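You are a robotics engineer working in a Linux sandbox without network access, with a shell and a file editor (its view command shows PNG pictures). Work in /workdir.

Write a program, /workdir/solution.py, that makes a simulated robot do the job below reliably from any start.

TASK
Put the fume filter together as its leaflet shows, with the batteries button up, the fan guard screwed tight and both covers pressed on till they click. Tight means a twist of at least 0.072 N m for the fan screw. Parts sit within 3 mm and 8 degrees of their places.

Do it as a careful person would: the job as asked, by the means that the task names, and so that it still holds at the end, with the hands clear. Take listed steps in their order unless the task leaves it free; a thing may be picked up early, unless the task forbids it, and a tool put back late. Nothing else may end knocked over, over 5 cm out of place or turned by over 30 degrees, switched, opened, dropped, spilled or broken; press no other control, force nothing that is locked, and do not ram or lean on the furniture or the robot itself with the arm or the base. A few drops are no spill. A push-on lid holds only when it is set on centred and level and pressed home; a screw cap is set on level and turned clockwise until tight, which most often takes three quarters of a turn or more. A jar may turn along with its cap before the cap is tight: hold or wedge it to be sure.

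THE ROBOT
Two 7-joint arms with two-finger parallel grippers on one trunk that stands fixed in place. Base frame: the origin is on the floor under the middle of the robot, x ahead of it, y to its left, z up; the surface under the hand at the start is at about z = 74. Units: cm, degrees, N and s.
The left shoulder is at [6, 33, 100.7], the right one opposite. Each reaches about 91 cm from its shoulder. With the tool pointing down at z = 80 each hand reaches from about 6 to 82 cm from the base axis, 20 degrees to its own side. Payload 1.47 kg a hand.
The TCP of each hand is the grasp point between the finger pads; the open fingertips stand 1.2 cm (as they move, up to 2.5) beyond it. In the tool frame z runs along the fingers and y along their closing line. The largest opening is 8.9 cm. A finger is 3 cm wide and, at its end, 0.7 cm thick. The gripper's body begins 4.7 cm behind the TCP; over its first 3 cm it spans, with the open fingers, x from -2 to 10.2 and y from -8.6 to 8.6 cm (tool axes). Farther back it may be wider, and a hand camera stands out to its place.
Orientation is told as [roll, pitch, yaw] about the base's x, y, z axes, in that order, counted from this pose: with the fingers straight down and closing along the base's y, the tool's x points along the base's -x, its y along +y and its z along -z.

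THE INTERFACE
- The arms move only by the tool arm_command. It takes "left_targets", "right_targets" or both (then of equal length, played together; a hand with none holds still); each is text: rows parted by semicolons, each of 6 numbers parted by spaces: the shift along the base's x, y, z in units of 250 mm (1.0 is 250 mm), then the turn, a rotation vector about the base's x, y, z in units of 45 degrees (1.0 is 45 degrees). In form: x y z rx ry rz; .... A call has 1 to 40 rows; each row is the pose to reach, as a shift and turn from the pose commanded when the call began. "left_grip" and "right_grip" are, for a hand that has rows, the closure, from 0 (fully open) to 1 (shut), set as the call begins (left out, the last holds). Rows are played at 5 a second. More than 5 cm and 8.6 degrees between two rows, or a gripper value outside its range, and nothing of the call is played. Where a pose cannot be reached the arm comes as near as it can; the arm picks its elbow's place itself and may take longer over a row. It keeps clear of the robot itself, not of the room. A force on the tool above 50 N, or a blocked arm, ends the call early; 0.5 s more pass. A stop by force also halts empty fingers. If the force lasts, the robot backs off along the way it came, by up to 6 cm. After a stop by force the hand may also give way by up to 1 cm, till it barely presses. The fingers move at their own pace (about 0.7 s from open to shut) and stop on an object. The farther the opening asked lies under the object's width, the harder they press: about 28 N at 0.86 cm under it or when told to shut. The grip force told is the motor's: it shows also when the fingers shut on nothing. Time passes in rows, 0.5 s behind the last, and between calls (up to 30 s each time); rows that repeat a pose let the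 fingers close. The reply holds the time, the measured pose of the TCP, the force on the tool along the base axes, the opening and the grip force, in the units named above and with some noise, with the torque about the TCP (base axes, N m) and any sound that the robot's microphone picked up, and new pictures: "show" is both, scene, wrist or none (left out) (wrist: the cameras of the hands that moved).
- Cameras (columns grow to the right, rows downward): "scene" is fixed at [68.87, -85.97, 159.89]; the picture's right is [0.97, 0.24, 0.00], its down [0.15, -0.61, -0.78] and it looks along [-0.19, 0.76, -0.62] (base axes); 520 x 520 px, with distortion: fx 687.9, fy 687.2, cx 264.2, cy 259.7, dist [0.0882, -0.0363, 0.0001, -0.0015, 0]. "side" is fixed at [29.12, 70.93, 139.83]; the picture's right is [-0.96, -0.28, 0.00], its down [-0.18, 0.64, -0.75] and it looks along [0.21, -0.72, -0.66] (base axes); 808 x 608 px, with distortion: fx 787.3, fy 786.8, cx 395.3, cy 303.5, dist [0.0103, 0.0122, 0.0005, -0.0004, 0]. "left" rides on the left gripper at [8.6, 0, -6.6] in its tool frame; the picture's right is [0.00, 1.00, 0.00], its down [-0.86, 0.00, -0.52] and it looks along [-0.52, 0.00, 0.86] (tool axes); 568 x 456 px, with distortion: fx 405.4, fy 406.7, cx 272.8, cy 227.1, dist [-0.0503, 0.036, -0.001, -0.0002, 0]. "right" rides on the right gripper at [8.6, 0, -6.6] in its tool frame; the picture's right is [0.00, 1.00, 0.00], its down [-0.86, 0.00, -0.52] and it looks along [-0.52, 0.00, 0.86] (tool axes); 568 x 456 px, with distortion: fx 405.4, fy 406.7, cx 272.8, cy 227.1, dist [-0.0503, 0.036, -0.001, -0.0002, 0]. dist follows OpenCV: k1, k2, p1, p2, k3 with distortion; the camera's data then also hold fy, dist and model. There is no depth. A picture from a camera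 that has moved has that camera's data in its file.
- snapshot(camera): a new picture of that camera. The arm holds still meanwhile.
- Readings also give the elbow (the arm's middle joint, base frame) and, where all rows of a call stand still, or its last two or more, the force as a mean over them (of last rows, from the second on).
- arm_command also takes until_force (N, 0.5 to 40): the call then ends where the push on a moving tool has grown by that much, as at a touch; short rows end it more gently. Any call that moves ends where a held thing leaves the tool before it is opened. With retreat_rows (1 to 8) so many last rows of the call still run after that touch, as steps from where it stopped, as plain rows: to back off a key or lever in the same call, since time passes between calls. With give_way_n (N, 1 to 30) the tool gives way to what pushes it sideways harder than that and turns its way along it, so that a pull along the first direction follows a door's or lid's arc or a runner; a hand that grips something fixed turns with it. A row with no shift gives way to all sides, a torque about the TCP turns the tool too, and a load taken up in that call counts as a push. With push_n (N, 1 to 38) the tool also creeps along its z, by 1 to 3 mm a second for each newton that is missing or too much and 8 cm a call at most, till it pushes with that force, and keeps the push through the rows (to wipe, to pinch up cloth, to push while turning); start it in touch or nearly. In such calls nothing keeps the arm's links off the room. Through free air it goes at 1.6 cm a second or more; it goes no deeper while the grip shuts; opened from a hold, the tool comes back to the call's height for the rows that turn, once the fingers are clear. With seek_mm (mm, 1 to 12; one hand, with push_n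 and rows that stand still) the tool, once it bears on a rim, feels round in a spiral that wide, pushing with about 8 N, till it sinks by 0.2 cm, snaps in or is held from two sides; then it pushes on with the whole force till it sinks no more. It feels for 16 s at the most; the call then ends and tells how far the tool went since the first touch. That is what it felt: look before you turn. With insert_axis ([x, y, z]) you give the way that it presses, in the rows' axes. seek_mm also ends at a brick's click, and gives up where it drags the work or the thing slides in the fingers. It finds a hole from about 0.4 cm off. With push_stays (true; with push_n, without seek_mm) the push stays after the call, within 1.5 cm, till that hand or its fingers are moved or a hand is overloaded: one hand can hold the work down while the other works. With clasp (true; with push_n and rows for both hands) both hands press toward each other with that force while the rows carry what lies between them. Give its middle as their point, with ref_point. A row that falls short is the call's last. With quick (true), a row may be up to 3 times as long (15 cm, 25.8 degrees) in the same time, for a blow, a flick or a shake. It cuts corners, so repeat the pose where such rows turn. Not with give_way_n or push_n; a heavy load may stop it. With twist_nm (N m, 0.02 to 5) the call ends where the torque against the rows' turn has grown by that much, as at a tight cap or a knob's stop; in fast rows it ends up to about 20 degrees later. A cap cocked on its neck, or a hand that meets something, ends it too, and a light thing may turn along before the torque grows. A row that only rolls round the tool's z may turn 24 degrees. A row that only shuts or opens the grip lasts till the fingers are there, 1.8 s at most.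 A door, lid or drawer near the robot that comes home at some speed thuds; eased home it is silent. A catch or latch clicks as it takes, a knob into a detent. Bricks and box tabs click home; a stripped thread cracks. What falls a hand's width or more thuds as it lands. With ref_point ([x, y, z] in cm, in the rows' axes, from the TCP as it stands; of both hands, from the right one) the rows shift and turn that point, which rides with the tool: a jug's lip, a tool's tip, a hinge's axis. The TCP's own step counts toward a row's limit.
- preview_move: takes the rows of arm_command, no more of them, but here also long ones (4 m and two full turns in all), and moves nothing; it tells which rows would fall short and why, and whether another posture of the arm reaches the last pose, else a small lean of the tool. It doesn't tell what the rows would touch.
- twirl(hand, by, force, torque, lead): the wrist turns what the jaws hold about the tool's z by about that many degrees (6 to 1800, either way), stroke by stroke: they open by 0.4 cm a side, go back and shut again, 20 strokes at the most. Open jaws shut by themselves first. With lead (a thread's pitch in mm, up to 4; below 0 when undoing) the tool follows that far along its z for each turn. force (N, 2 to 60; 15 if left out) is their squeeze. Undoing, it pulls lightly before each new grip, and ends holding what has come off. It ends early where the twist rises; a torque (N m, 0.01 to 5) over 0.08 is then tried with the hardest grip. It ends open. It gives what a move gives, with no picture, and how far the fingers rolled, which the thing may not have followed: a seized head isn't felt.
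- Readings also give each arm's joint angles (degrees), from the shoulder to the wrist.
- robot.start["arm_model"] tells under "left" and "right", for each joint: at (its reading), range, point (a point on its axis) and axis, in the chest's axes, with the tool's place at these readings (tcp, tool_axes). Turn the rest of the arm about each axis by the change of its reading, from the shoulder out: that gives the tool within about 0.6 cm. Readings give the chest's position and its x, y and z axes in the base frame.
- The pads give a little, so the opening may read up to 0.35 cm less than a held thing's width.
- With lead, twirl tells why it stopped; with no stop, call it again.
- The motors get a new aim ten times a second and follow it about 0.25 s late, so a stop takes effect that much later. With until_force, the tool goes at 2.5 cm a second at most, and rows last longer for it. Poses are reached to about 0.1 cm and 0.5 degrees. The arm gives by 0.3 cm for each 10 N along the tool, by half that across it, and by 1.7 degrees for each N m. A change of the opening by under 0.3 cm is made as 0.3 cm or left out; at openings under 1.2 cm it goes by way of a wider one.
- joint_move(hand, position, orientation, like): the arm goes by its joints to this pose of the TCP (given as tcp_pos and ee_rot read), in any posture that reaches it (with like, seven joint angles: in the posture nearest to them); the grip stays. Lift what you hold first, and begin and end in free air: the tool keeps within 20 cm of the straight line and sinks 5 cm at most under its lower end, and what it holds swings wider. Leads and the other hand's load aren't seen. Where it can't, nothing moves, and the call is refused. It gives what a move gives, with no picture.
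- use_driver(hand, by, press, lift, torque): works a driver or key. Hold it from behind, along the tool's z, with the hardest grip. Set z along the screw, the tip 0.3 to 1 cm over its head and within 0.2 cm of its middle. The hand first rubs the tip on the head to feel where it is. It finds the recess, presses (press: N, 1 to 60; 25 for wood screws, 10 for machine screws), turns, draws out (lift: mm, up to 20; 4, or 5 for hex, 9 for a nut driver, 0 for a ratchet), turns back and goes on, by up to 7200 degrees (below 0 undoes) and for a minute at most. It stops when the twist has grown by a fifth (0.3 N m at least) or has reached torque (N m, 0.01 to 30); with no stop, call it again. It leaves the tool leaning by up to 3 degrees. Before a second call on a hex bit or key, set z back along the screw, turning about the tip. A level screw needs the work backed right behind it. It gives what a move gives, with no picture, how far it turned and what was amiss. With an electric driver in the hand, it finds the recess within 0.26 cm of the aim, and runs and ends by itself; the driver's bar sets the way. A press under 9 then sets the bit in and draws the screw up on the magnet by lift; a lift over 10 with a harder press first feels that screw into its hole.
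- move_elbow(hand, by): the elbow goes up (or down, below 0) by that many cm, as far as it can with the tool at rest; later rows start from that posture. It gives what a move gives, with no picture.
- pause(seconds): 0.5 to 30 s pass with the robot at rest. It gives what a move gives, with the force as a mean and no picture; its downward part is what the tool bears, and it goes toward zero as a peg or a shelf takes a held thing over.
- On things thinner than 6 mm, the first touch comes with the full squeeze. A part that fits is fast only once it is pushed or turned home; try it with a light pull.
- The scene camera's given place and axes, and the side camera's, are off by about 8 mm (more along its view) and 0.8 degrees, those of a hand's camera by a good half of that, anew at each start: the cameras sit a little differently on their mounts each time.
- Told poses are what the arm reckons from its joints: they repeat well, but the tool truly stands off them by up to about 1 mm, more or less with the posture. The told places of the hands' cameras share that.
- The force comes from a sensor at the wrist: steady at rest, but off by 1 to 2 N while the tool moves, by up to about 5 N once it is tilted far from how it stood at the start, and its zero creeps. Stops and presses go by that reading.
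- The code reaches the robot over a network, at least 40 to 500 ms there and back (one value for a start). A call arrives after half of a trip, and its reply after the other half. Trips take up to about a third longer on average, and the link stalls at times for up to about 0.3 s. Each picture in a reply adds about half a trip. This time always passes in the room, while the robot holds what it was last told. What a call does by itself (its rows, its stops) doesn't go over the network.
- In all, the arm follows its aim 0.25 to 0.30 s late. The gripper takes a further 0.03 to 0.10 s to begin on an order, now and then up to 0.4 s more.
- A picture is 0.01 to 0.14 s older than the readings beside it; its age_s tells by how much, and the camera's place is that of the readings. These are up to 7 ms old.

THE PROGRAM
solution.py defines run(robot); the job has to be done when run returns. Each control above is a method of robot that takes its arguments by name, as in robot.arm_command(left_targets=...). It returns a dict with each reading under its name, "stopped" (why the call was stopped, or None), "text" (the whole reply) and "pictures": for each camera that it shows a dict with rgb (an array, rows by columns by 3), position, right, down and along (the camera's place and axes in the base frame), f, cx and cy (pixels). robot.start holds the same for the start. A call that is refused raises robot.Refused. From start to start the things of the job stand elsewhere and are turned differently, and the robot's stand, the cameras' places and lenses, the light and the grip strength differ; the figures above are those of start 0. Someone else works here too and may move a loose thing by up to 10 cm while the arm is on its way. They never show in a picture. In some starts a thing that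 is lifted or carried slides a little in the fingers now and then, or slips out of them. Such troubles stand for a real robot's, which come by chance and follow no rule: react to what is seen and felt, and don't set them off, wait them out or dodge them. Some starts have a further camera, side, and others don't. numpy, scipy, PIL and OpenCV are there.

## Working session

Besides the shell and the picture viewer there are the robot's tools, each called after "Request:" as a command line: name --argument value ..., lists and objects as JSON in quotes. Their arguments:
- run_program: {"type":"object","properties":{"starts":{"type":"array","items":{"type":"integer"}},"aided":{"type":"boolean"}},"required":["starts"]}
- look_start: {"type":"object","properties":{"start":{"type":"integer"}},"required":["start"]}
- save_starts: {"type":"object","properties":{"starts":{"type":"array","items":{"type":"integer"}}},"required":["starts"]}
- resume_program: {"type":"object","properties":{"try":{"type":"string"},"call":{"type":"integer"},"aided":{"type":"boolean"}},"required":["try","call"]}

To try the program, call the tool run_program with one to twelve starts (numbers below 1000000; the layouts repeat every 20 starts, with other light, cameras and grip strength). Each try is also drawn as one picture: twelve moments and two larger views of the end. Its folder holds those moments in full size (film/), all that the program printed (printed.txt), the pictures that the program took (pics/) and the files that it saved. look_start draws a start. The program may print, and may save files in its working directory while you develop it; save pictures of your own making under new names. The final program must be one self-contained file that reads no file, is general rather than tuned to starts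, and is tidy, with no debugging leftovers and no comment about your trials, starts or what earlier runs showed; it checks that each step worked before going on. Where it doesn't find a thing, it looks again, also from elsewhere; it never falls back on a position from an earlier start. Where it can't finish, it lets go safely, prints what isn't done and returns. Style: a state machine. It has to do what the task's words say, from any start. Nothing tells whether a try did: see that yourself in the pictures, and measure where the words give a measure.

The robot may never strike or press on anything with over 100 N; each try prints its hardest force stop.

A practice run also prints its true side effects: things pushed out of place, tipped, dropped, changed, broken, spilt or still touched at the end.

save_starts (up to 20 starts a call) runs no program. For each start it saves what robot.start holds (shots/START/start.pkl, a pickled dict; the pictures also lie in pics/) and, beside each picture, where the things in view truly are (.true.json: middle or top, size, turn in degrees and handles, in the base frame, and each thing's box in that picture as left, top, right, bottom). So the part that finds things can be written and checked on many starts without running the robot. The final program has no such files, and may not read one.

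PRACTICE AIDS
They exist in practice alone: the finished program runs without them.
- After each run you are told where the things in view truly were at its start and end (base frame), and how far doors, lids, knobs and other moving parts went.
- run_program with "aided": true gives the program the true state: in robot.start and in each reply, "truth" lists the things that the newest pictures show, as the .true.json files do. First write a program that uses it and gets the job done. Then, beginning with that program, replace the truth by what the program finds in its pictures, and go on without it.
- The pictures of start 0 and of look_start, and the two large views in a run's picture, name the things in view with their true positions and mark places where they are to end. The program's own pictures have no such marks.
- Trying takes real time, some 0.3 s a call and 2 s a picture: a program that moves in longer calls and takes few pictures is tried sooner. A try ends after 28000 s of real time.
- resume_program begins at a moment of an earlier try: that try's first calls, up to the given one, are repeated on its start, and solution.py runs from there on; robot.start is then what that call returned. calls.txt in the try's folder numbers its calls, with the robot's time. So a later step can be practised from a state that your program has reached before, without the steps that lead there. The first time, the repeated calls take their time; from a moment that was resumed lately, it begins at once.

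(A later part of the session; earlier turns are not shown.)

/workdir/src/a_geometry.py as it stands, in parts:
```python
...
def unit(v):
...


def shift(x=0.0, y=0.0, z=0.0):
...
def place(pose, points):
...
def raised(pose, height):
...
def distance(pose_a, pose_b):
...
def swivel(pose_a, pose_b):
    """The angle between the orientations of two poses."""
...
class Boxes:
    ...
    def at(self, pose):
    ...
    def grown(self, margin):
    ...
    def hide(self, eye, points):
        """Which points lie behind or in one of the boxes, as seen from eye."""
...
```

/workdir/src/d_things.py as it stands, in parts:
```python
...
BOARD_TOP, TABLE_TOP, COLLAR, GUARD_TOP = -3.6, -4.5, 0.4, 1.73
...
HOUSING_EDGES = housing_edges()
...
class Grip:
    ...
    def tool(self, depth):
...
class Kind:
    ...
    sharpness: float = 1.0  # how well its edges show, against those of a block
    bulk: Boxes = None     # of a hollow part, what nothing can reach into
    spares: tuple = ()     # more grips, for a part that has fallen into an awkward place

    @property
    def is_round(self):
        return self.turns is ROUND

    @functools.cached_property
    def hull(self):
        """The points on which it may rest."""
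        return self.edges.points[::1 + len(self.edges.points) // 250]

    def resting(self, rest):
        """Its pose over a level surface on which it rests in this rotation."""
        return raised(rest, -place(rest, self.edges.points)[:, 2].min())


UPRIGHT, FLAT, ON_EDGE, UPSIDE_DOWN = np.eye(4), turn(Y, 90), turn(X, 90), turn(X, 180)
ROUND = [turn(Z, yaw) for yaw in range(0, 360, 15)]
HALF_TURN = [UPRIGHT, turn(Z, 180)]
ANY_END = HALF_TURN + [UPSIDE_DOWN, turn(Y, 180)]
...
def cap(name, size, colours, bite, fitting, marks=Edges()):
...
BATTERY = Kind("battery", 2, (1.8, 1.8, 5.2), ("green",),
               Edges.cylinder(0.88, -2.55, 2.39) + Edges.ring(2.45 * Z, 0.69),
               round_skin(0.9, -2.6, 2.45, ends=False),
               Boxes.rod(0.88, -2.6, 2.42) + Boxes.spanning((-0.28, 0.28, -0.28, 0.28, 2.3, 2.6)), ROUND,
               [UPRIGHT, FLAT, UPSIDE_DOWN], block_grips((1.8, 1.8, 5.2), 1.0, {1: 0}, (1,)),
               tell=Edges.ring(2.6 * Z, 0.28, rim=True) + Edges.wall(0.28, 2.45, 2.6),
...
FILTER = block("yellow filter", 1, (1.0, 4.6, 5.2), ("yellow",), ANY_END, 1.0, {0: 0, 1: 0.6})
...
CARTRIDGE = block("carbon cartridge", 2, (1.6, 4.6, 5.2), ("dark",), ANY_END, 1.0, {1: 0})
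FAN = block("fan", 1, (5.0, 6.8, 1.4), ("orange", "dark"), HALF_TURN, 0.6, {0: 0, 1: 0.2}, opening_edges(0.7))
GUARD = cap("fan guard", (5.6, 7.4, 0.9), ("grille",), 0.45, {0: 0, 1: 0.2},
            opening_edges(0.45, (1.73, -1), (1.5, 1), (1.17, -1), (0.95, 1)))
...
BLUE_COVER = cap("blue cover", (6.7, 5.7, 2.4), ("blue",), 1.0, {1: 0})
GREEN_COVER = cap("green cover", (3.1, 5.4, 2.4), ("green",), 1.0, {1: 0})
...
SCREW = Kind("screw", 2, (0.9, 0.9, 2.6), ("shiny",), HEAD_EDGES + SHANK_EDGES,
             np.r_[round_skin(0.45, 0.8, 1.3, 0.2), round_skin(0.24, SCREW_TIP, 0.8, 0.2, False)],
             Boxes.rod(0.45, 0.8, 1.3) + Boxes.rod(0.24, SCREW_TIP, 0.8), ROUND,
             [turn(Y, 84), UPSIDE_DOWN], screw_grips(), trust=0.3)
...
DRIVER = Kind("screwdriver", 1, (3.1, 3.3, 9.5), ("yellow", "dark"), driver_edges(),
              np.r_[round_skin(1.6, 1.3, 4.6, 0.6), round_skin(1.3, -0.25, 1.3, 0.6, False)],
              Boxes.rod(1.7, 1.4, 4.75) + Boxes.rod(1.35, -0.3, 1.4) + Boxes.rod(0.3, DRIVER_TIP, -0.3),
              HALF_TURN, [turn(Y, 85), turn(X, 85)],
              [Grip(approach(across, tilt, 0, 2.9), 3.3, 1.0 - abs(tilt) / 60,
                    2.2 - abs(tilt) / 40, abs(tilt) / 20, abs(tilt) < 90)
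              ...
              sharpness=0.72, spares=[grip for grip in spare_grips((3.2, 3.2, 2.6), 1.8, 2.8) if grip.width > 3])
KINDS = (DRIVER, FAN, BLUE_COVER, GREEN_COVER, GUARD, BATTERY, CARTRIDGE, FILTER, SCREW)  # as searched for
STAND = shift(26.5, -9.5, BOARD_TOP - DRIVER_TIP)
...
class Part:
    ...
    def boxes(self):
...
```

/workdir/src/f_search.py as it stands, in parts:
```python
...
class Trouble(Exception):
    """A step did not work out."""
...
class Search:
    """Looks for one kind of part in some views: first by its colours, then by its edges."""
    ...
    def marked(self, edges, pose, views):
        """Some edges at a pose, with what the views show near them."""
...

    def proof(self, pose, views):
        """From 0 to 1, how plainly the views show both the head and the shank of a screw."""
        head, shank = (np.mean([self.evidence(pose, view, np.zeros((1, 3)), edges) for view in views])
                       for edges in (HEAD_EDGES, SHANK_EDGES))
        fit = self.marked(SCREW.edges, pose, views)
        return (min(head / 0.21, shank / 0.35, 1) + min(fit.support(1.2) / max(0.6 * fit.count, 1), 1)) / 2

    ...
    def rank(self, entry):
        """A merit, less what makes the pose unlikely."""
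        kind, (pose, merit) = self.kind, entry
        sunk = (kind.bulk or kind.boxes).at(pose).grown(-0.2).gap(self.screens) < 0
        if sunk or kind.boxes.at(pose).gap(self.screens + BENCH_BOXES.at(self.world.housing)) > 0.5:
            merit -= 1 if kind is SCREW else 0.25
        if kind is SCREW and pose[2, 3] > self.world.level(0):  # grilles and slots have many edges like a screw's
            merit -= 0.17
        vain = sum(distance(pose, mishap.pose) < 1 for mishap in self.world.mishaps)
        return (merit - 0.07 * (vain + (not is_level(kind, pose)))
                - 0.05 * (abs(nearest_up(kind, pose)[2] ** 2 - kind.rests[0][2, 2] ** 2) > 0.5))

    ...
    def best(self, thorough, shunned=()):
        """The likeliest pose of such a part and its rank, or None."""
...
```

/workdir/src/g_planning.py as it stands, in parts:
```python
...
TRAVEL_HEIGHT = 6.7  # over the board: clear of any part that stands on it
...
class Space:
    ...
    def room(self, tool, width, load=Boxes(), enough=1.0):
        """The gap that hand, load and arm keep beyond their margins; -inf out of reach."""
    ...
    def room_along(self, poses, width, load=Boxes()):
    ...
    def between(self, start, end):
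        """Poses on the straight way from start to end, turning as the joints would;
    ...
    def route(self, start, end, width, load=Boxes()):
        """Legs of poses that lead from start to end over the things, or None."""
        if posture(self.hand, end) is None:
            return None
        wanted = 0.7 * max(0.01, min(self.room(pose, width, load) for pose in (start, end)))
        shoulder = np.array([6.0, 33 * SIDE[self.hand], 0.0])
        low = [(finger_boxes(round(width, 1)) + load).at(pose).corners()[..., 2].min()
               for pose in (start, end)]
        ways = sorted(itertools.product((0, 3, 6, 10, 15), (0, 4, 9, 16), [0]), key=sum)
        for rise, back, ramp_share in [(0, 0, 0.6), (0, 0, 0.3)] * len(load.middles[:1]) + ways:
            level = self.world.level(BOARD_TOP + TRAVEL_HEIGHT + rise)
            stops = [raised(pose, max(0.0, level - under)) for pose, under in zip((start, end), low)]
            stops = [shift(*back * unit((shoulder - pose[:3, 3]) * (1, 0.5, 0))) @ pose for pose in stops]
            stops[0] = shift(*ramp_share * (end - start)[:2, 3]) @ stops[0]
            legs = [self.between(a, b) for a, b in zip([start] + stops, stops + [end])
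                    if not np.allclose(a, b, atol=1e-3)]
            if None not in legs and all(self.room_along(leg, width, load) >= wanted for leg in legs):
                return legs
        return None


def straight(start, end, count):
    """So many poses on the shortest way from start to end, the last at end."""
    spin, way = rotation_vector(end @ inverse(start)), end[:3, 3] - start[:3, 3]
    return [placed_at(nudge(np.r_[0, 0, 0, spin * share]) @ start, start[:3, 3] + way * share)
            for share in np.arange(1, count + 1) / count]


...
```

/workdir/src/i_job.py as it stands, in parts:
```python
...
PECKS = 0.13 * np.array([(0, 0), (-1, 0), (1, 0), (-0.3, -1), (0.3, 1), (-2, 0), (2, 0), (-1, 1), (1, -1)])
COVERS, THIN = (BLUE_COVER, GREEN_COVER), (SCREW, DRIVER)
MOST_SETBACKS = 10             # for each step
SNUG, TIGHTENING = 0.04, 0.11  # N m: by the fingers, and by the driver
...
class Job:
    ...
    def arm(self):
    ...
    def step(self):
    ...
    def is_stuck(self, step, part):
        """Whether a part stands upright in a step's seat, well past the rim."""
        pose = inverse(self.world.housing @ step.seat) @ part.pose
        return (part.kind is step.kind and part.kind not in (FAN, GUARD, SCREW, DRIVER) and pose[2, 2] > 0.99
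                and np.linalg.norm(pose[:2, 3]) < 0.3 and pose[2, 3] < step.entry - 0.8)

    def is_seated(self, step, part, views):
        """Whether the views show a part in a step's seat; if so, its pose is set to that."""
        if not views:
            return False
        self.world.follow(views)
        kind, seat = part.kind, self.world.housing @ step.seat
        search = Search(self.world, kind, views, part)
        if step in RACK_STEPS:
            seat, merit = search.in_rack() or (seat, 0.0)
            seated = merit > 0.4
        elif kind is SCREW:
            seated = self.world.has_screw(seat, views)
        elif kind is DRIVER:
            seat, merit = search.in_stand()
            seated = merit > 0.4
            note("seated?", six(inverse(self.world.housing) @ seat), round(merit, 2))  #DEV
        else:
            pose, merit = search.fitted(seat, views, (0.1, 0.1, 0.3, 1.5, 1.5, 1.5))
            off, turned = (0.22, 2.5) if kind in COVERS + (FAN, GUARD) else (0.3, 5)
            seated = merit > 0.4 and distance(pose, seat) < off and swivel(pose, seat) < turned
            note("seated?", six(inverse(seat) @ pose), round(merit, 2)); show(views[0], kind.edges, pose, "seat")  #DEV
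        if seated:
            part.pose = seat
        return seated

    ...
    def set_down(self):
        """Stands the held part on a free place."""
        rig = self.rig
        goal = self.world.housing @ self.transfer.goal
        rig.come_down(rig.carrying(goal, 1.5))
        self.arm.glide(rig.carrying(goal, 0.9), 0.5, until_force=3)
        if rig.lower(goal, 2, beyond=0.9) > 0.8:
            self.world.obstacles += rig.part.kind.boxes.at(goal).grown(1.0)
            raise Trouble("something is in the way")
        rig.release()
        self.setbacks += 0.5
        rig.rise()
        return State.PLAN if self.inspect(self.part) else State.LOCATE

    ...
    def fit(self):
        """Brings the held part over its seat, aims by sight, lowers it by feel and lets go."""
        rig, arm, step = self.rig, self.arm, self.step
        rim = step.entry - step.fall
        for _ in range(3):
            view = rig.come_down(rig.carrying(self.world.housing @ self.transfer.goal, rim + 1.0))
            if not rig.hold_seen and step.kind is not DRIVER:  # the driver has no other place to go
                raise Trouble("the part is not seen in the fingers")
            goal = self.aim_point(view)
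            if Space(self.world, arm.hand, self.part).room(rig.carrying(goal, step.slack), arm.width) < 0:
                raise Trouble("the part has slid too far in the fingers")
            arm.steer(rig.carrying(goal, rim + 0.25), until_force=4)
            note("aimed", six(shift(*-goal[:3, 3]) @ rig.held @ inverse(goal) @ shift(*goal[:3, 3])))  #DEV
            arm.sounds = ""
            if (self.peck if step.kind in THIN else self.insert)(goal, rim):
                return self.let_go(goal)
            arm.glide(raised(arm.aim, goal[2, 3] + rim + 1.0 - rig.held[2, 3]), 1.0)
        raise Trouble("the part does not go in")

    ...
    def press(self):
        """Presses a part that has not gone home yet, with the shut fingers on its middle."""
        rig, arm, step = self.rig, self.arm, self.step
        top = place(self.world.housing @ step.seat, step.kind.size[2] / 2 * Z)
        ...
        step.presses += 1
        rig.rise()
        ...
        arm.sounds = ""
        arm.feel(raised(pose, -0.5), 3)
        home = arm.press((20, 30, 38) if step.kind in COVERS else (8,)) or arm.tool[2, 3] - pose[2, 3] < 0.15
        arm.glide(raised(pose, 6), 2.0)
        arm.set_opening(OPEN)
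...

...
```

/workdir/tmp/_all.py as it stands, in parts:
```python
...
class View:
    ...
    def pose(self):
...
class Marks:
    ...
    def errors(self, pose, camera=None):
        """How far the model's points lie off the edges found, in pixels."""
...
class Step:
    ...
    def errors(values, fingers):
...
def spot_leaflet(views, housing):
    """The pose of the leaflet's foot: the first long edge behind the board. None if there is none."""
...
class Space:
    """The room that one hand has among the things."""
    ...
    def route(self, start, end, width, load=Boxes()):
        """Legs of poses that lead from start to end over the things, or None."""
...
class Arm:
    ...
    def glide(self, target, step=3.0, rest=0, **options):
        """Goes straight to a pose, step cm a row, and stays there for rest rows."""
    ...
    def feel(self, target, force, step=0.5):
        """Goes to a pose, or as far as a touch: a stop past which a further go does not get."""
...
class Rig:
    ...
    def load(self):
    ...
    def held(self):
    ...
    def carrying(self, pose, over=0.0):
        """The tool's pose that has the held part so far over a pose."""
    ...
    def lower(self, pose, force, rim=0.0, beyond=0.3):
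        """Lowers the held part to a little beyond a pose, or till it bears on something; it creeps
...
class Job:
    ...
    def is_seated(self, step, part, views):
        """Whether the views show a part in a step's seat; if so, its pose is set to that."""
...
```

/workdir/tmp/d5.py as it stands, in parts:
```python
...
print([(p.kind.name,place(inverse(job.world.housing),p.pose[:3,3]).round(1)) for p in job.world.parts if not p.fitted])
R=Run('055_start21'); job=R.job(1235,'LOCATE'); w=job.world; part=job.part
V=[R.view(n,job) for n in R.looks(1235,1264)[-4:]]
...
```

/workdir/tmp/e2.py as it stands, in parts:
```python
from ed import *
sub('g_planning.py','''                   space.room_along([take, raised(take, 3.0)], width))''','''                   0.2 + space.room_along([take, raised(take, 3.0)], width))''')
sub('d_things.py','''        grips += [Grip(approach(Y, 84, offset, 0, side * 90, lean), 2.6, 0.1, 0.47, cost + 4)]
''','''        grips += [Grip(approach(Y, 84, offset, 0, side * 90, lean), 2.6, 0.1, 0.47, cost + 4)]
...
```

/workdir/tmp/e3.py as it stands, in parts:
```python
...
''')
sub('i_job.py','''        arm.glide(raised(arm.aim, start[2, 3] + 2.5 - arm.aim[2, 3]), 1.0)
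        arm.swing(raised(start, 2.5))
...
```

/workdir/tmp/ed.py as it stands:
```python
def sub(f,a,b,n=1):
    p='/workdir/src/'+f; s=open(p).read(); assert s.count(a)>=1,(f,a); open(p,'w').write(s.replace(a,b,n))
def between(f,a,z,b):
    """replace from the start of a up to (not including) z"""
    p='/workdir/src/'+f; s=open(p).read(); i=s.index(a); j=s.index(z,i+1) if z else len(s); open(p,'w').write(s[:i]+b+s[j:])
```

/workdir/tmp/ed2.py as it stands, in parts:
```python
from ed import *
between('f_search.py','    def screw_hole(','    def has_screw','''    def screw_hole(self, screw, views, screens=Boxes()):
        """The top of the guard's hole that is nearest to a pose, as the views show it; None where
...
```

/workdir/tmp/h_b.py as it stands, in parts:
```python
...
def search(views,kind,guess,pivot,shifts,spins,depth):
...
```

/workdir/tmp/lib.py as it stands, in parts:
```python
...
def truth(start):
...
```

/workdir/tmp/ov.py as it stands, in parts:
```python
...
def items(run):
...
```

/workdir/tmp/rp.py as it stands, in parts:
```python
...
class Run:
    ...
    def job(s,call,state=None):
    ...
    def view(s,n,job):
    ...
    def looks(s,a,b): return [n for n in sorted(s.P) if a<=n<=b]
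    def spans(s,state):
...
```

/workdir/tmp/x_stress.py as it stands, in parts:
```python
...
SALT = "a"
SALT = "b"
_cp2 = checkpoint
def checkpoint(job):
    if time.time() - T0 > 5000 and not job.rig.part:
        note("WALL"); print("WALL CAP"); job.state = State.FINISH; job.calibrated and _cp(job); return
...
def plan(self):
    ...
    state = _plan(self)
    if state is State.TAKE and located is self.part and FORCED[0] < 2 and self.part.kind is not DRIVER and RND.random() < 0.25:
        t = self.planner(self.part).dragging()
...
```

View /workdir/tmp/m.png

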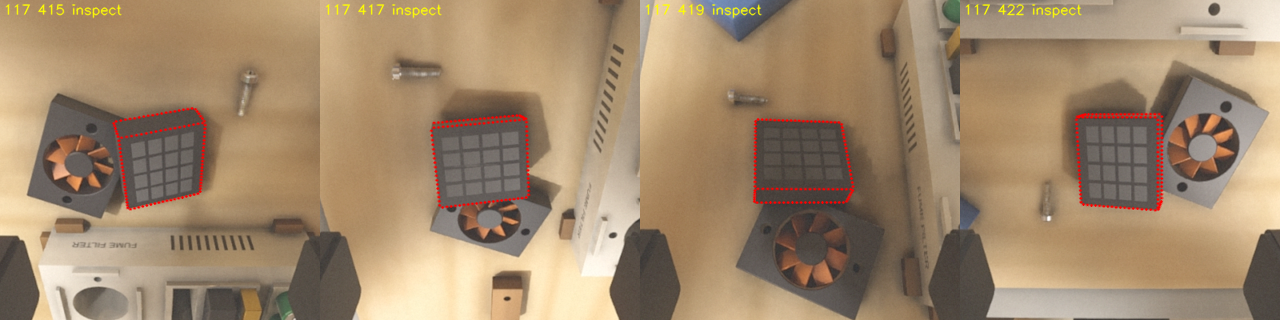

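```bash
cd /workdir/tmp; cat > e1.py <<'EOF'
from ed import *
sub('f_search.py','''    def proof(self, pose, views):''','''    @functools.cached_property
    def housing_marks(self):
        return self.marked(HOUSING_EDGES, self.world.housing, self.views).marks

    def is_seen_through(self, pose):
        """Whether the views show those edges of the housing that a solid part would hide at a pose."""
        body, housing, shown = self.kind.boxes.at(pose).grown(-0.12), self.world.housing, []
        for marks in self.housing_marks if self.kind in INSERTS else ():
            behind = body.hide(marks.view.eye, place(housing, marks.points))
            shown += list((marks.weights * (np.abs(marks.errors(housing)) < 0.9))[behind])
        return sum(shown) > 0.55 * max(len(shown), 12)

    def proof(self, pose, views):''')
sub('f_search.py','''        vain = sum(distance(pose, mishap.pose) < 1''','''        if self.is_seen_through(pose):
            merit -= 0.3
        vain = sum(distance(pose, mishap.pose) < 1''')
sub('d_things.py','''KINDS = (DRIVER,''','''INSERTS, COVERS, THIN = (BATTERY, FILTER, CARTRIDGE), (BLUE_COVER, GREEN_COVER), (SCREW, DRIVER)
KINDS = (DRIVER,''')
sub('d_things.py','''GUARD = cap(''','''FAN.sharpness = 0.88
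GUARD = cap(''')
sub('i_job.py','''COVERS, THIN = (BLUE_COVER, GREEN_COVER), (SCREW, DRIVER)
''','')
sub('i_job.py','''part.kind not in (FAN, GUARD, SCREW, DRIVER) and pose[2, 2] > 0.99''','''part.kind in INSERTS + COVERS and pose[2, 2] > 0.99''')
sub('i_job.py','''            seated = merit > 0.4 and distance(pose, seat) < off and swivel(pose, seat) < turned
''','''            seated = (merit > 0.4 and distance(pose, seat) < off and swivel(pose, seat) < turned
                      and not search.is_seen_through(seat))
''')
sub('i_job.py','''        arm.feel(raised(pose, -0.5), 3)
        home = arm.press((20, 30, 38) if step.kind in COVERS else (8,)) or arm.tool[2, 3] - pose[2, 3] < 0.15
''','''        pushes = (20, 30, 38) if step.kind in COVERS else (8,)
        home = arm.feel(raised(pose, -0.6), 3) and (arm.press(pushes) or arm.tool[2, 3] - pose[2, 3] < 0.15)
''')
sub('i_job.py','''            arm.sounds = ""
            if (self.peck''','''            if rig.held[2, 3] > goal[2, 3] + rim + 1.0:
                raise Trouble("something is in the way")
            arm.sounds = ""
            if (self.peck''')
sub('i_job.py','''            arm.glide(raised(arm.aim, goal[2, 3] + rim + 1.0 - rig.held[2, 3]), 1.0)
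        raise''','''            arm.glide(raised(arm.aim, max(0.3, goal[2, 3] + rim + 1.0 - rig.held[2, 3])), 1.0)
        raise''')
sub('i_job.py','''        if rig.lower(goal, 2, beyond=0.9) > 0.8:
''','''        if rig.lower(goal, 2, beyond=0.9) > (0.8 if rig.hold_seen else 2.5):  # unseen, it may hang askew
''')
between('g_planning.py','''        ways = sorted(itertools.product((0, 3, 6''','''def straight(''','''        ways = sorted(itertools.product((0, 3, 6, 10, 15), (0, 4, 9, 16)), key=sum)
        for rise, back in ways:
            level = self.world.level(BOARD_TOP + TRAVEL_HEIGHT + rise)
            stops = [raised(pose, max(0.0, level - under)) for pose, under in zip((start, end), low)]
            stops = [shift(*back * unit((shoulder - pose[:3, 3]) * (1, 0.5, 0))) @ pose for pose in stops]
            if len(load.middles) and not rise + back:
                stops[0] = self.sloped(start, stops[0], (end - start)[:2, 3], width, load)
            legs = [self.between(a, b) for a, b in zip([start] + stops, stops + [end])
                    if not np.allclose(a, b, atol=1e-3)]
            if None not in legs and all(self.room_along(leg, width, load) >= wanted for leg in legs):
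                return legs
        return None

    def sloped(self, start, top, way, width, load):
        """The top of a climb from start, moved along a way as far as the slope leaves ample room."""
        for share in (0.6, 0.3):
            moved = shift(*share * way) @ top
            slope = straight(start, moved, 1 + int(distance(start, moved)))
            if self.room_along([start] + slope, width, load) > 0.9:
                return moved
        return top


''')
EOF
python3 e1.py; sed -n '/^class Boxes/,$p' ../src/a_geometry.py; cat > mem.py <<'EOF'
import resource,time
rss=lambda:resource.getrusage(0).ru_maxrss//1024
from rp import *
print('import',rss())
R=Run('056_start112'); a,b=R.spans('SURVEY')[0]; job=R.job(a,'SURVEY'); print('job',rss())
views=[R.view(n,job) for n in R.looks(a,b)[:12]]; print('views',rss())
w=job.world; t=time.process_time()
foot=spot_leaflet(views,w.housing); print('leaflet',rss())
for kind in KINDS:
    for i in range(kind.count):
        f=Search(w,kind,views).best(False)
        if f and f[1]>0.3: w.parts.append(Part(kind,f[0]))
        print(kind.name,f and round(f[1],3),rss(),end='; ')
print(time.process_time()-t)
v=views[0]; print({k:(x.dtype.name,x.nbytes>>10) for o in (v,v.shades) for k,x in vars(o).items() if isinstance(x,np.ndarray) and x.nbytes>1e4})
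EOF
OMP_NUM_THREADS=1 python3 mem.py
```

```text
class Boxes:
    """Oriented boxes: middles (n, 3), axes (n, 3, 3) as columns, half sizes (n, 3)."""

    def __init__(self, middles=(), axes=(), halves=()):
        self.middles = np.reshape(middles, (-1, 3)).astype(float)
        self.axes = np.reshape(axes, (-1, 3, 3)).astype(float)
        self.halves = np.reshape(halves, (-1, 3)).astype(float)

    @classmethod
    def spanning(cls, *spans):
        """Boxes along the axes, each given as (x0, x1, y0, y1, z0, z1)."""
        ends = np.reshape(spans, (-1, 3, 2))
        return cls(ends.mean(2), [np.eye(3)] * len(ends), np.abs(np.diff(ends)) / 2)

    @classmethod
    def bar(cls, start, end, half_width, half_depth, side=X):
        """A box from one point to another, half_depth thick toward side."""
        axes = frame(np.subtract(end, start), side)[:3, :3]
        length = np.linalg.norm(np.subtract(end, start))
        return cls(np.add(start, end) / 2, axes, (half_width, half_depth, length / 2))

    @classmethod
    def rod(cls, radius, low, high):
        """A six-sided prism round the z axis."""
        slab = cls.spanning((-radius, radius, -0.5 * radius, 0.5 * radius, low, high))
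        return slab + slab.at(turn(Z, 60)) + slab.at(turn(Z, 120))

    def __add__(self, other):
        return Boxes(np.r_[self.middles, other.middles], np.r_[self.axes, other.axes],
                     np.r_[self.halves, other.halves])

    def at(self, pose):
        return Boxes(place(pose, self.middles), pose[:3, :3] @ self.axes, self.halves)

    def grown(self, margin):
        return Boxes(self.middles, self.axes, self.halves + margin)

    def corners(self):
        return self.middles[:, None] + (CUBE * self.halves[:, None]) @ self.axes.swapaxes(1, 2)

    def gap(self, other, far=3.0):
        """The least distance to the other boxes, up to far; below zero where they overlap."""
        apart = other.middles[None] - self.middles[:, None]
        spans = [np.abs(b.axes) @ b.halves[..., None] for b in (self, other)]
        near = (np.abs(apart) < spans[0][:, None, :, 0] + spans[1][None, :, :, 0] + far).all(2)
        mine, theirs = np.nonzero(near)
        if not len(mine):
            return far
        a, b = self.axes[mine].swapaxes(1, 2), other.axes[theirs].swapaxes(1, 2)
        crossed = unit(np.cross(a[:, :, None], b[:, None]).reshape(-1, 9, 3) + 1e-9)
        tests = np.concatenate([a, b, crossed], 1)
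        gaps = (np.abs(tests @ apart[mine, theirs][..., None])
                - np.abs(tests @ self.axes[mine]) @ self.halves[mine][..., None]
                - np.abs(tests @ other.axes[theirs]) @ other.halves[theirs][..., None])
        return min(far, float(gaps.max(1).min()))

    def crossings(self, starts, ways):
        """For each box and line, at which multiples of its way the line enters and leaves the box."""
        origin, ray = (starts - self.middles[:, None]) @ self.axes, ways @ self.axes
        ray = np.where(np.abs(ray) < 1e-9, 1e-9, ray)
        one, two = (-self.halves[:, None] - origin) / ray, (self.halves[:, None] - origin) / ray
        return np.minimum(one, two).max(2), np.maximum(one, two).min(2)

    def hide(self, eye, points):
        """Which points lie behind or in one of the boxes, as seen from eye."""
        enter, leave = self.crossings(eye, points - eye)
        return ((enter < leave) & (enter < 1) & (leave > 0)).any(0)

    def tops(self, points):
        """How high the boxes reach on the plumb line through each point."""
        enter, leave = self.crossings(points, Z[None])
        return points[:, 2] + np.where(enter < leave, leave, -np.inf).max(0)

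import 91
job 94
views 168
leaflet 180
screwdriver 0.308 381; fan 0.922 405; blue cover 0.537 405; green cover 0.774 405; fan guard 0.98 405; battery 0.5 405; battery 0.491 405; carbon cartridge 0.609 405; carbon cartridge 0.652 405; yellow filter 0.523 405; screw 0.924 413; screw 1.011 447; 37.191214817
{'rgb': ('float32', 3035), 'soft': ('float32', 3035), 'free': ('bool', 252), 'ground': ('float64', 379), 'slopes': ('float16', 4047), 'greener': ('float32', 1011), 'bluer': ('float32', 1011), 'light': ('float32', 1011), 'detail': ('float32', 1011), 'housing': ('bool', 252), 'wood': ('bool', 252), 'table': ('bool', 252), 'yellow': ('float32', 1011), 'blue': ('float32', 1011), 'green': ('float32', 1011), 'grey': ('float32', 1011), 'dark': ('float32', 1011), 'orange': ('float32', 1011), 'grille': ('float32', 1011), 'shiny': ('float64', 2023)}
```

```bash
cd /workdir/tmp; cat > t1.py <<'EOF'
from rp import *
for name in ['056_start114','056_start116','056_start113','056_start107','056_start112','056_start117','055_start21','055_start23','055_start24','053_start62','053_start75']:
    R=Run(name); s=''
    for st in ('LOCATE','CHECK'):
      for a,b in R.spans(st):
        job=R.job(a,st); ns=R.looks(a+1,b)[:4 if st=='LOCATE' else 1]
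        if job.part.kind not in INSERTS+(FAN,) or job.part.kind is not job.step.kind or distance(job.part.pose,job.world.housing@job.step.seat)>=8: continue
        s+=f" {st[0]}{a}{job.part.kind.name[0]}:{int(job.is_seated(job.step,job.part,[R.view(n,job) for n in ns]))}"
    print(name,s)
R=Run('056_start116'); job=R.job(606,'FIT'); rig=job.rig; arm=rig.arm
sp=Space(job.world,arm.hand,rig.part); goal=raised(rig.carrying(job.world.housing@job.transfer.goal,1.57),2.5)
for leg in sp.route(arm.aim,goal,arm.width,rig.load): print([p[:3,3].round(1).tolist() for p in leg])
EOF
OMP_NUM_THREADS=1 python3 t1.py
```

```text
056_start114  L278y:0 C160b:1 C265b:1 C310c:1 C336c:1 C390f:1
056_start116  L131b:0 L191b:0 L358c:0 L401f:0 L428f:0 C176b:1 C298b:1 C346y:1 C389c:1 C547f:1
056_start113  L132b:0 L603f:0 C183b:1 C257b:1 C340y:1 C400c:1 C589c:1 C653f:1
056_start107  L99b:0 L154b:0 L293c:0 C139b:1 C234b:1 C258y:1 C279c:1 C372c:1 C433f:1
056_start112  L115b:0 L174b:0 L310f:0 C162b:1 C226b:1 C250y:0 C272c:1 C295c:1 C381f:1
056_start117  L233c:0 L484f:0 C118b:1 C141b:1 C197y:1 C220c:1 C471c:1 C543f:1
055_start21  C130b:1 C155b:1 C180y:1 C298c:1 C920f:1
055_start23  L250c:0 C143b:1 C192b:1 C238y:1 C300c:1 C380c:1 C425f:1
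055_start24  L94b:0 L156b:0 C144b:1 C204b:1 C327y:1 C349c:1 C411c:1 C458f:1
053_start62  C116b:1 C155b:1 C179y:1 C202c:1 C226c:1 C248f:1
053_start75  C101b:1 C122b:1 C143y:1 C164c:1 C186c:1 C207f:1
[[48.3, -15.7, 81.8], [48.3, -15.7, 83.6]]
[[47.7, -13.1, 84.1], [47.2, -10.6, 84.6], [46.6, -8.0, 85.1]]
```

```bash
cd /workdir/tmp; for x in "114 900 1010" "117 1232 1300" "112 565 600" "113 438 486"; do set -- $x; echo "--- $1"; ./lg 056_start$1 $2 $3 n | grep -v "^hole\|^in rack\|^holder\|^housing\|^guard\|^slid" | cut -c1-150 | head -42; done
```

```text
--- 114
== DRIVE @901 screwdriver setbacks=0 cpu=228 wall=3023
DROP screwdriver [ 12.33 -1.26 8.67 -0.09 0.75 -156.81]
TROUBLE the part has left the fingers
== RECOVER @903 screwdriver setbacks=1 cpu=228 wall=3029
== LOCATE @904 screwdriver setbacks=1 cpu=228 wall=3030
inspect screwdriver (([ 13.6 -4.93 -2.17 95.28 36.18 -107.87]) (0.68))
TRUE True screwdriver off 0.5 tilt 42 mine 83 [13.2 -4.8 -1.9]
== PLAN @913 screwdriver setbacks=1 cpu=238 wall=3052
plan screwdriver right SET_DOWN tilt 60 spare w 3.2 4.2 cost 2.55 [ 13.6 -4.93 -2.17 95.28 36.18 -107.87] [ -0. -15. -2.28 105.04 28.14 -114.63]
== TAKE @913 screwdriver setbacks=1 cpu=240 wall=3054
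sight [-0.05 0.02 -0.01 0.82 -0.14 -0.48] 0.54
sight [ 0.08 -0.05 0.08 -0.44 -1.66 0.29] 0.29
at take [ 0.05 -0.02 -0.03 -0.34 0.21 0.14]
TROUBLE the fingers missed the part
== RECOVER @924 screwdriver setbacks=2 cpu=240 wall=3082
== LOCATE @926 screwdriver setbacks=2 cpu=240 wall=3084
inspect screwdriver (([ 13.61 -4.94 -2.19 88.56 66.92 -128.91]) (0.57))
TRUE True screwdriver off 0.4 tilt 42 mine 81 [13.3 -4.8 -1.9]
== PLAN @936 screwdriver setbacks=2 cpu=271 wall=3130
plan screwdriver right SET_DOWN tilt 120 spare w 3.2 6.3 cost 4.52 [ 13.61 -4.94 -2.19 88.56 66.92 -128.91] [ -0. -15. -2.28 44.17 76.51 -48.21]
== TAKE @936 screwdriver setbacks=2 cpu=272 wall=3131
sight [ 0.01 0.12 -0.05 -0.01 -0.99 0.07] 0.56
sight [-0.13 0.22 0.09 0.2 0.71 0.49] 0.57
at take [ 0.04 -0.02 -0.08 0.08 0.32 -0.1 ]
== SET_DOWN @945 screwdriver setbacks=2 cpu=272 wall=3166
hold screwdriver [ 3.3 0.04 -0.47] [ 0.06 -2.42 0.2 ] [-1.27 0.04 -0.63] 0.15 344
lowered [ 0.03 -0.05 0.33 -0.16 0.07 -0.16]
inspect screwdriver (([ -1.46 -15.45 -2.18 77.16 34.89 40.27]) (0.76))
TRUE True screwdriver off 0.4 tilt 78 mine 83 [ -1.7 -15.8 -2.2]
== PLAN @965 screwdriver setbacks=2.5 cpu=276 wall=3213
plan screwdriver left FIT tilt 30 w 3.3 5.1 cost 2.99 [ -1.46 -15.45 -2.18 77.16 34.89 40.27] [ 26.5 -9.5 1.15 -0. 0. 180. ]
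== TAKE @965 screwdriver setbacks=2.5 cpu=276 wall=3214
sight [-0.06 -0.07 0.06 -0.24 0.98 -0.13] 0.91
sight [ 0. -0.01 0.04 -0.27 -0.01 0.01] 0.83
at take [ 0.01 -0.02 -0.01 -0.39 0.04 0.07]
== FIT @980 screwdriver setbacks=2.5 cpu=276 wall=3243
hold screwdriver [ 1.39 -0.03 4.37] [ 0.08 1.55 -1.07] [-0.04 -0.03 0.04] 0.62 288
aimed [ 0.01 0.04 3.3 -0.17 -0.03 -0.23]
lowered [ 0.02 -0.04 0.06 -0.17 -0.03 -0.13]
lowered [-0.01 -0.05 0.06 -0.25 0.07 -0.18]
== CHECK @994 screwdriver setbacks=2.5 cpu=278 wall=3294
seated? [26.46 -9.34 1.15 -1.37 0.68 4.48] 0.8
--- 117
DROP screwdriver [ 13.89 -2.11 7.87 -1.62 2.17 -163.53]
TROUBLE the part has left the fingers
== RECOVER @1232 screwdriver setbacks=1 cpu=553 wall=3870
== LOCATE @1233 screwdriver setbacks=1 cpu=553 wall=3872
inspect screwdriver (([ 27.64 -6.52 -2.35 -97.36 36. 108.53]) (0.27))
TRUE False screwdriver off 12.0 tilt 90 mine 2 [23.9 -8.7 -2.1]
inspect screwdriver (([23.59 -8.61 -2.09 82.37 3.61 5.46]) (0.91))
inspect screwdriver (([23.59 -8.61 -2.1 81.92 3.18 5.62]) (0.67))
TRUE True screwdriver off 0.3 tilt 90 mine 82 [23.9 -8.7 -2.1]
== PLAN @1264 screwdriver setbacks=1 cpu=612 wall=4009
plan screwdriver left SET_DOWN tilt 75 spare w 3.2 5.0 cost 1.72 [23.59 -8.61 -2.1 81.92 3.18 5.62] [ 3. -15. -2.19 65.59 65.59 71.57]
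== TAKE @1264 screwdriver setbacks=1 cpu=614 wall=4010
sight [-0.11 0.01 0.06 -1.13 0.95 0.01] 0.91
sight [-0.14 -0.04 0.07 -2.87 -0.97 0.66] 0.67
at take [-0.02 0.03 -0.05 -0.13 -0.03 -0.08]
== SET_DOWN @1274 screwdriver setbacks=1 cpu=614 wall=4034
hold screwdriver [-4.79 -0.07 2.79] [0.03 0.18 1.01] [-0.03 -0.07 0.01] 0.5 246
lowered [ 0.02 0.04 0.29 -0.16 -0.01 0.11]
inspect screwdriver (([ 2.54 -14.78 -2.2 64.26 62.3 71.31]) (0.77))
TRUE True screwdriver off 0.4 tilt 100 mine 82 [ 2.6 -14.4 -2.2]
== PLAN @1296 screwdriver setbacks=1.5 cpu=618 wall=4082
plan screwdriver right FIT tilt 30 w 3.3 5.1 cost 3.02 [ 2.54 -14.78 -2.2 64.26 62.3 71.31] [26.5 -9.5 1.15 0. 0. 0. ]
== TAKE @1296 screwdriver setbacks=1.5 cpu=618 wall=4082
--- 112
inspect screw (([ 11.73 -1.76 -3.24 -101.17 31.5 112.33]) (0.58))
TRUE True screw off 0.1 tilt 83 mine 84 [11.8 -1.7 -3.2]
== PLAN @575 screw setbacks=1 cpu=181 wall=2217
plan screw right SET_DOWN tilt 84 w 0.9 5.0 cost 5.46 [ 11.73 -1.76 -3.24 -101.17 31.5 112.33] [ 3. -12. -3.24 -120.44 0. 133.77]
== TAKE @575 screw setbacks=1 cpu=183 wall=2219
sight [ 0.1 -0.01 0. 0. -0. 3. ] 0.88
== PLAN @580 screw setbacks=1.5 cpu=183 wall=2248
plan screw right SET_DOWN tilt 84 w 0.48 2.7 cost 5.85 [ 11.74 -1.66 -3.24 -102.98 29.13 114.34] [ 3. -12. -3.24 -120.44 0. 133.77]
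== TAKE @580 screw setbacks=1.5 cpu=185 wall=2250
sight [-0.08 -0.05 -0. 0. 0. 0. ] 0.79
sight [ 0.03 -0.07 -0. -0. -0. 0.75] 0.95
at take [ 0.03 0.02 -0.04 -0.2 0. 0.27]
== SET_DOWN @593 screw setbacks=1.5 cpu=186 wall=2278
DROP screw [ 5.42 -9.04 3.46 -113.85 12.11 126.58]
TROUBLE the part has left the fingers
== RECOVER @595 screw setbacks=2.5 cpu=186 wall=2283
== LOCATE @596 screw setbacks=2.5 cpu=186 wall=2284
--- 113
DROP carbon cartridge [-15.69 7.67 5.4 2.23 125.29 125.97]
TROUBLE the part has left the fingers
== RECOVER @438 carbon cartridge setbacks=3 cpu=219 wall=1740
== LOCATE @439 carbon cartridge setbacks=3 cpu=219 wall=1741
inspect carbon cartridge (([ -26.88 14.41 -3.35 92.14 35.34 -110.06]) (0.5))
inspect carbon cartridge (([ -26.86 14.41 -3.29 91.78 35.17 -110.03]) (0.51))
TRUE True carbon cartridge off 0.1 tilt 100 mine 80 [-26.9 14.4 -3.3]
== PLAN @464 carbon cartridge setbacks=3 cpu=244 wall=1836
== SURVEY @464 carbon cartridge setbacks=3 cpu=244 wall=1836
== PLAN @486 carbon cartridge setbacks=3 cpu=248 wall=1892
plan carbon cartridge left SET_DOWN tilt 45 w 4.6 6.4 cost 3.88 [ -26.86 14.41 -3.29 91.78 35.17 -110.03] [ -0. -12. -1.01 0. -0. 90. ]
FORCED DRAG carbon cartridge True
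drag plan left [ -26.86 14.41 -3.29 91.78 35.17 -110.03] [ -26.86 17.41 -3.3 91.78 35.17 -110.03]
== DRAG @486 carbon cartridge setbacks=3 cpu=252 wall=1897
```

```bash
cd /workdir/tmp; for r in 107 113 114 117; do echo "--- $r"; grep -n "screwdriver\|^seated? \[26\|^driver \[" ../runs/056_start$r/log.txt | grep -v "== \|^[0-9]*:hold\|TRUE" | cut -c1-170 | tail -9; python3 - $r <<'EOF'
import pickle,sys
f=open(f'/workdir/runs/056_start{sys.argv[1]}/truth.pkl','rb'); last=None; out=[]
while True:
    try: n,T=pickle.load(f)
    except EOFError: break
    for t in T:
        if 'driver' in t['name'] and abs(t['centre'][2]-79.7)<0.15 and t.get('tilt',0)<8 and round(t['yaw'])!=last: last=round(t['yaw']); out.append((n,last))
print(out)
EOF
done
```

```text
--- 107
1291:plan screwdriver right DRIVE  tilt 0  w 3.3 5.1 cost 0.48 [26.46 -9.63  1.15  0.23  1.29 11.83] [26.5  -9.5   1.15  0.    0.    0.  ]
1309:DROP screwdriver [ 5.5   2.67 11.88 -0.03 -0.   -0.68]
1323:inspect screwdriver (array([ 14.08,   4.07,  -2.32, -70.64,  60.13,  82.13]), np.float64(0.84))
1334:inspect screwdriver (array([ 14.09,   4.02,  -2.27, -70.87,  61.35,  82.65]), np.float64(0.76))
1337:plan screwdriver right SET_DOWN  tilt 75 spare w 3.2 5.1 cost 0.48 [ 14.09   4.02  -2.27 -70.87  61.35  82.65] [  0.   -15.    -2.28 -65.59  65.59  71.57]
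1374:inspect screwdriver (array([  0.22, -15.38,  -2.29, -59.55,  68.69,  77.48]), np.float64(0.7))
1377:plan screwdriver left FIT  tilt 60  w 3.3 5.1 cost 3.98 [  0.22 -15.38  -2.29 -59.55  68.69  77.48] [26.5  -9.5   1.15  0.    0.    0.  ]
1543:plan screwdriver right DRIVE  tilt 0  w 3.3 5.1 cost 0.36 [ 26.14  -9.76   1.16   0.45  -2.29 -22.76] [26.5  -9.5   1.15  0.    0.    0.  ]
1627:seated? [26.35 -9.75  1.17  1.08 -0.67  6.17] 0.65
[]
--- 113
1454:DROP screwdriver [13.99 -2.38  7.83  0.86 -1.1   0.73]
1468:inspect screwdriver (array([ 20.91,  -2.83,  -2.18, -65.22,  62.42,  74.54]), np.float64(0.72))
1478:inspect screwdriver (array([  20.93,   -2.83,   -2.17,    1.45, -117.13, -133.21]), np.float64(0.76))
1481:plan screwdriver right FIT  tilt 60  w 3.3 5.1 cost 4.03 [ 20.93  -2.83  -2.17 -82.63  -1.03   2.85] [26.5  -9.5   1.15  0.    0.    0.  ]
1537:seated? [26.43 -9.72  1.15  1.15  0.64 89.6 ] 0.52
1576:plan screwdriver right DRIVE  tilt 0  w 3.3 5.1 cost 0.26 [ 26.43  -9.72   1.15  -0.65   1.16 -90.4 ] [26.5  -9.5   1.15  0.    0.    0.  ]
1623:seated? [26.32 -9.91  1.17  1.52 -0.35  3.23] 0.69
1689:plan screwdriver left DRIVE  tilt 0  w 3.3 5.1 cost 0.26 [  26.32   -9.91    1.17    0.54    2.35 -176.75] [26.5  -9.5   1.15  0.    0.    0.  ]
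1795:seated? [26.47 -9.27  1.14  0.03 -2.45 -4.98] 0.78
[]
--- 114
1425:inspect screwdriver (array([  13.6 ,   -4.93,   -2.17,   95.28,   36.18, -107.87]), np.float64(0.68))
1428:plan screwdriver right SET_DOWN  tilt 60 spare w 3.2 4.2 cost 2.55 [  13.6    -4.93   -2.17   95.28   36.18 -107.87] [  -0.    -15.     -2.28  105.04   28.14 -114.63
1459:inspect screwdriver (array([  13.61,   -4.94,   -2.19,   88.56,   66.92, -128.91]), np.float64(0.57))
1462:plan screwdriver right SET_DOWN  tilt 120 spare w 3.2 6.3 cost 4.52 [  13.61   -4.94   -2.19   88.56   66.92 -128.91] [ -0.   -15.    -2.28  44.17  76.51 -48.21]
1499:inspect screwdriver (array([ -1.46, -15.45,  -2.18,  77.16,  34.89,  40.27]), np.float64(0.76))
1502:plan screwdriver left FIT  tilt 30  w 3.3 5.1 cost 2.99 [ -1.46 -15.45  -2.18  77.16  34.89  40.27] [ 26.5   -9.5    1.15  -0.     0.   180.  ]
1544:seated? [26.46 -9.34  1.15 -1.37  0.68  4.48] 0.8
1610:plan screwdriver right DRIVE  tilt 0  w 3.3 5.1 cost 0.25 [26.46 -9.34  1.15 -1.37  0.68  4.48] [26.5  -9.5   1.15  0.    0.    0.  ]
1689:seated? [26.69 -9.36  1.16 -0.84  0.52 -4.91] 0.65
[]
--- 117
1909:inspect screwdriver (array([ 27.64,  -6.52,  -2.35, -97.36,  36.  , 108.53]), np.float64(0.27))
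1922:inspect screwdriver (array([23.59, -8.61, -2.09, 82.37,  3.61,  5.46]), np.float64(0.91))
1933:inspect screwdriver (array([23.59, -8.61, -2.1 , 81.92,  3.18,  5.62]), np.float64(0.67))
1936:plan screwdriver left SET_DOWN  tilt 75 spare w 3.2 5.0 cost 1.72 [23.59 -8.61 -2.1  81.92  3.18  5.62] [  3.   -15.    -2.19  65.59  65.59  71.57]
1976:inspect screwdriver (array([  2.54, -14.78,  -2.2 ,  64.26,  62.3 ,  71.31]), np.float64(0.77))
1979:plan screwdriver right FIT  tilt 30  w 3.3 5.1 cost 3.02 [  2.54 -14.78  -2.2   64.26  62.3   71.31] [26.5  -9.5   1.15  0.    0.    0.  ]
2063:plan screwdriver right DRIVE  tilt 0  w 3.3 5.1 cost 0.23 [ 26.55  -9.56   1.16   1.54   0.09 -13.12] [26.5  -9.5   1.15  0.    0.    0.  ]
2167:seated? [26.47 -9.31  1.14  0.16  0.72 -7.19] 0.63
2209:plan screwdriver left DRIVE  tilt 0  w 3.3 5.1 cost 0.23 [ 26.47  -9.31   1.14   1.09  -0.24 172.81] [26.5  -9.5   1.15  0.    0.    0.  ]
[]
```

```bash
cd /workdir/tmp; python3 - <<'EOF'
from ed import *
sub('f_search.py','0.55 * max(len(shown), 12)','0.55 * max(len(shown), 36)')
EOF
sed -i 's/^SALT = "b"/SALT = "c"/; s/RND.random() < 0.25:/RND.random() < 0.0:/; s/T0 > 5000/T0 > 4500/' x_stress.py; cp -r ../src ../bak/src_29_2210; python3 build.py dev x_stress.py; df -h /workdir | tail -1
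```

```text
2980 lines
/dev/vda        252G  6.5G   75G   9% /
```

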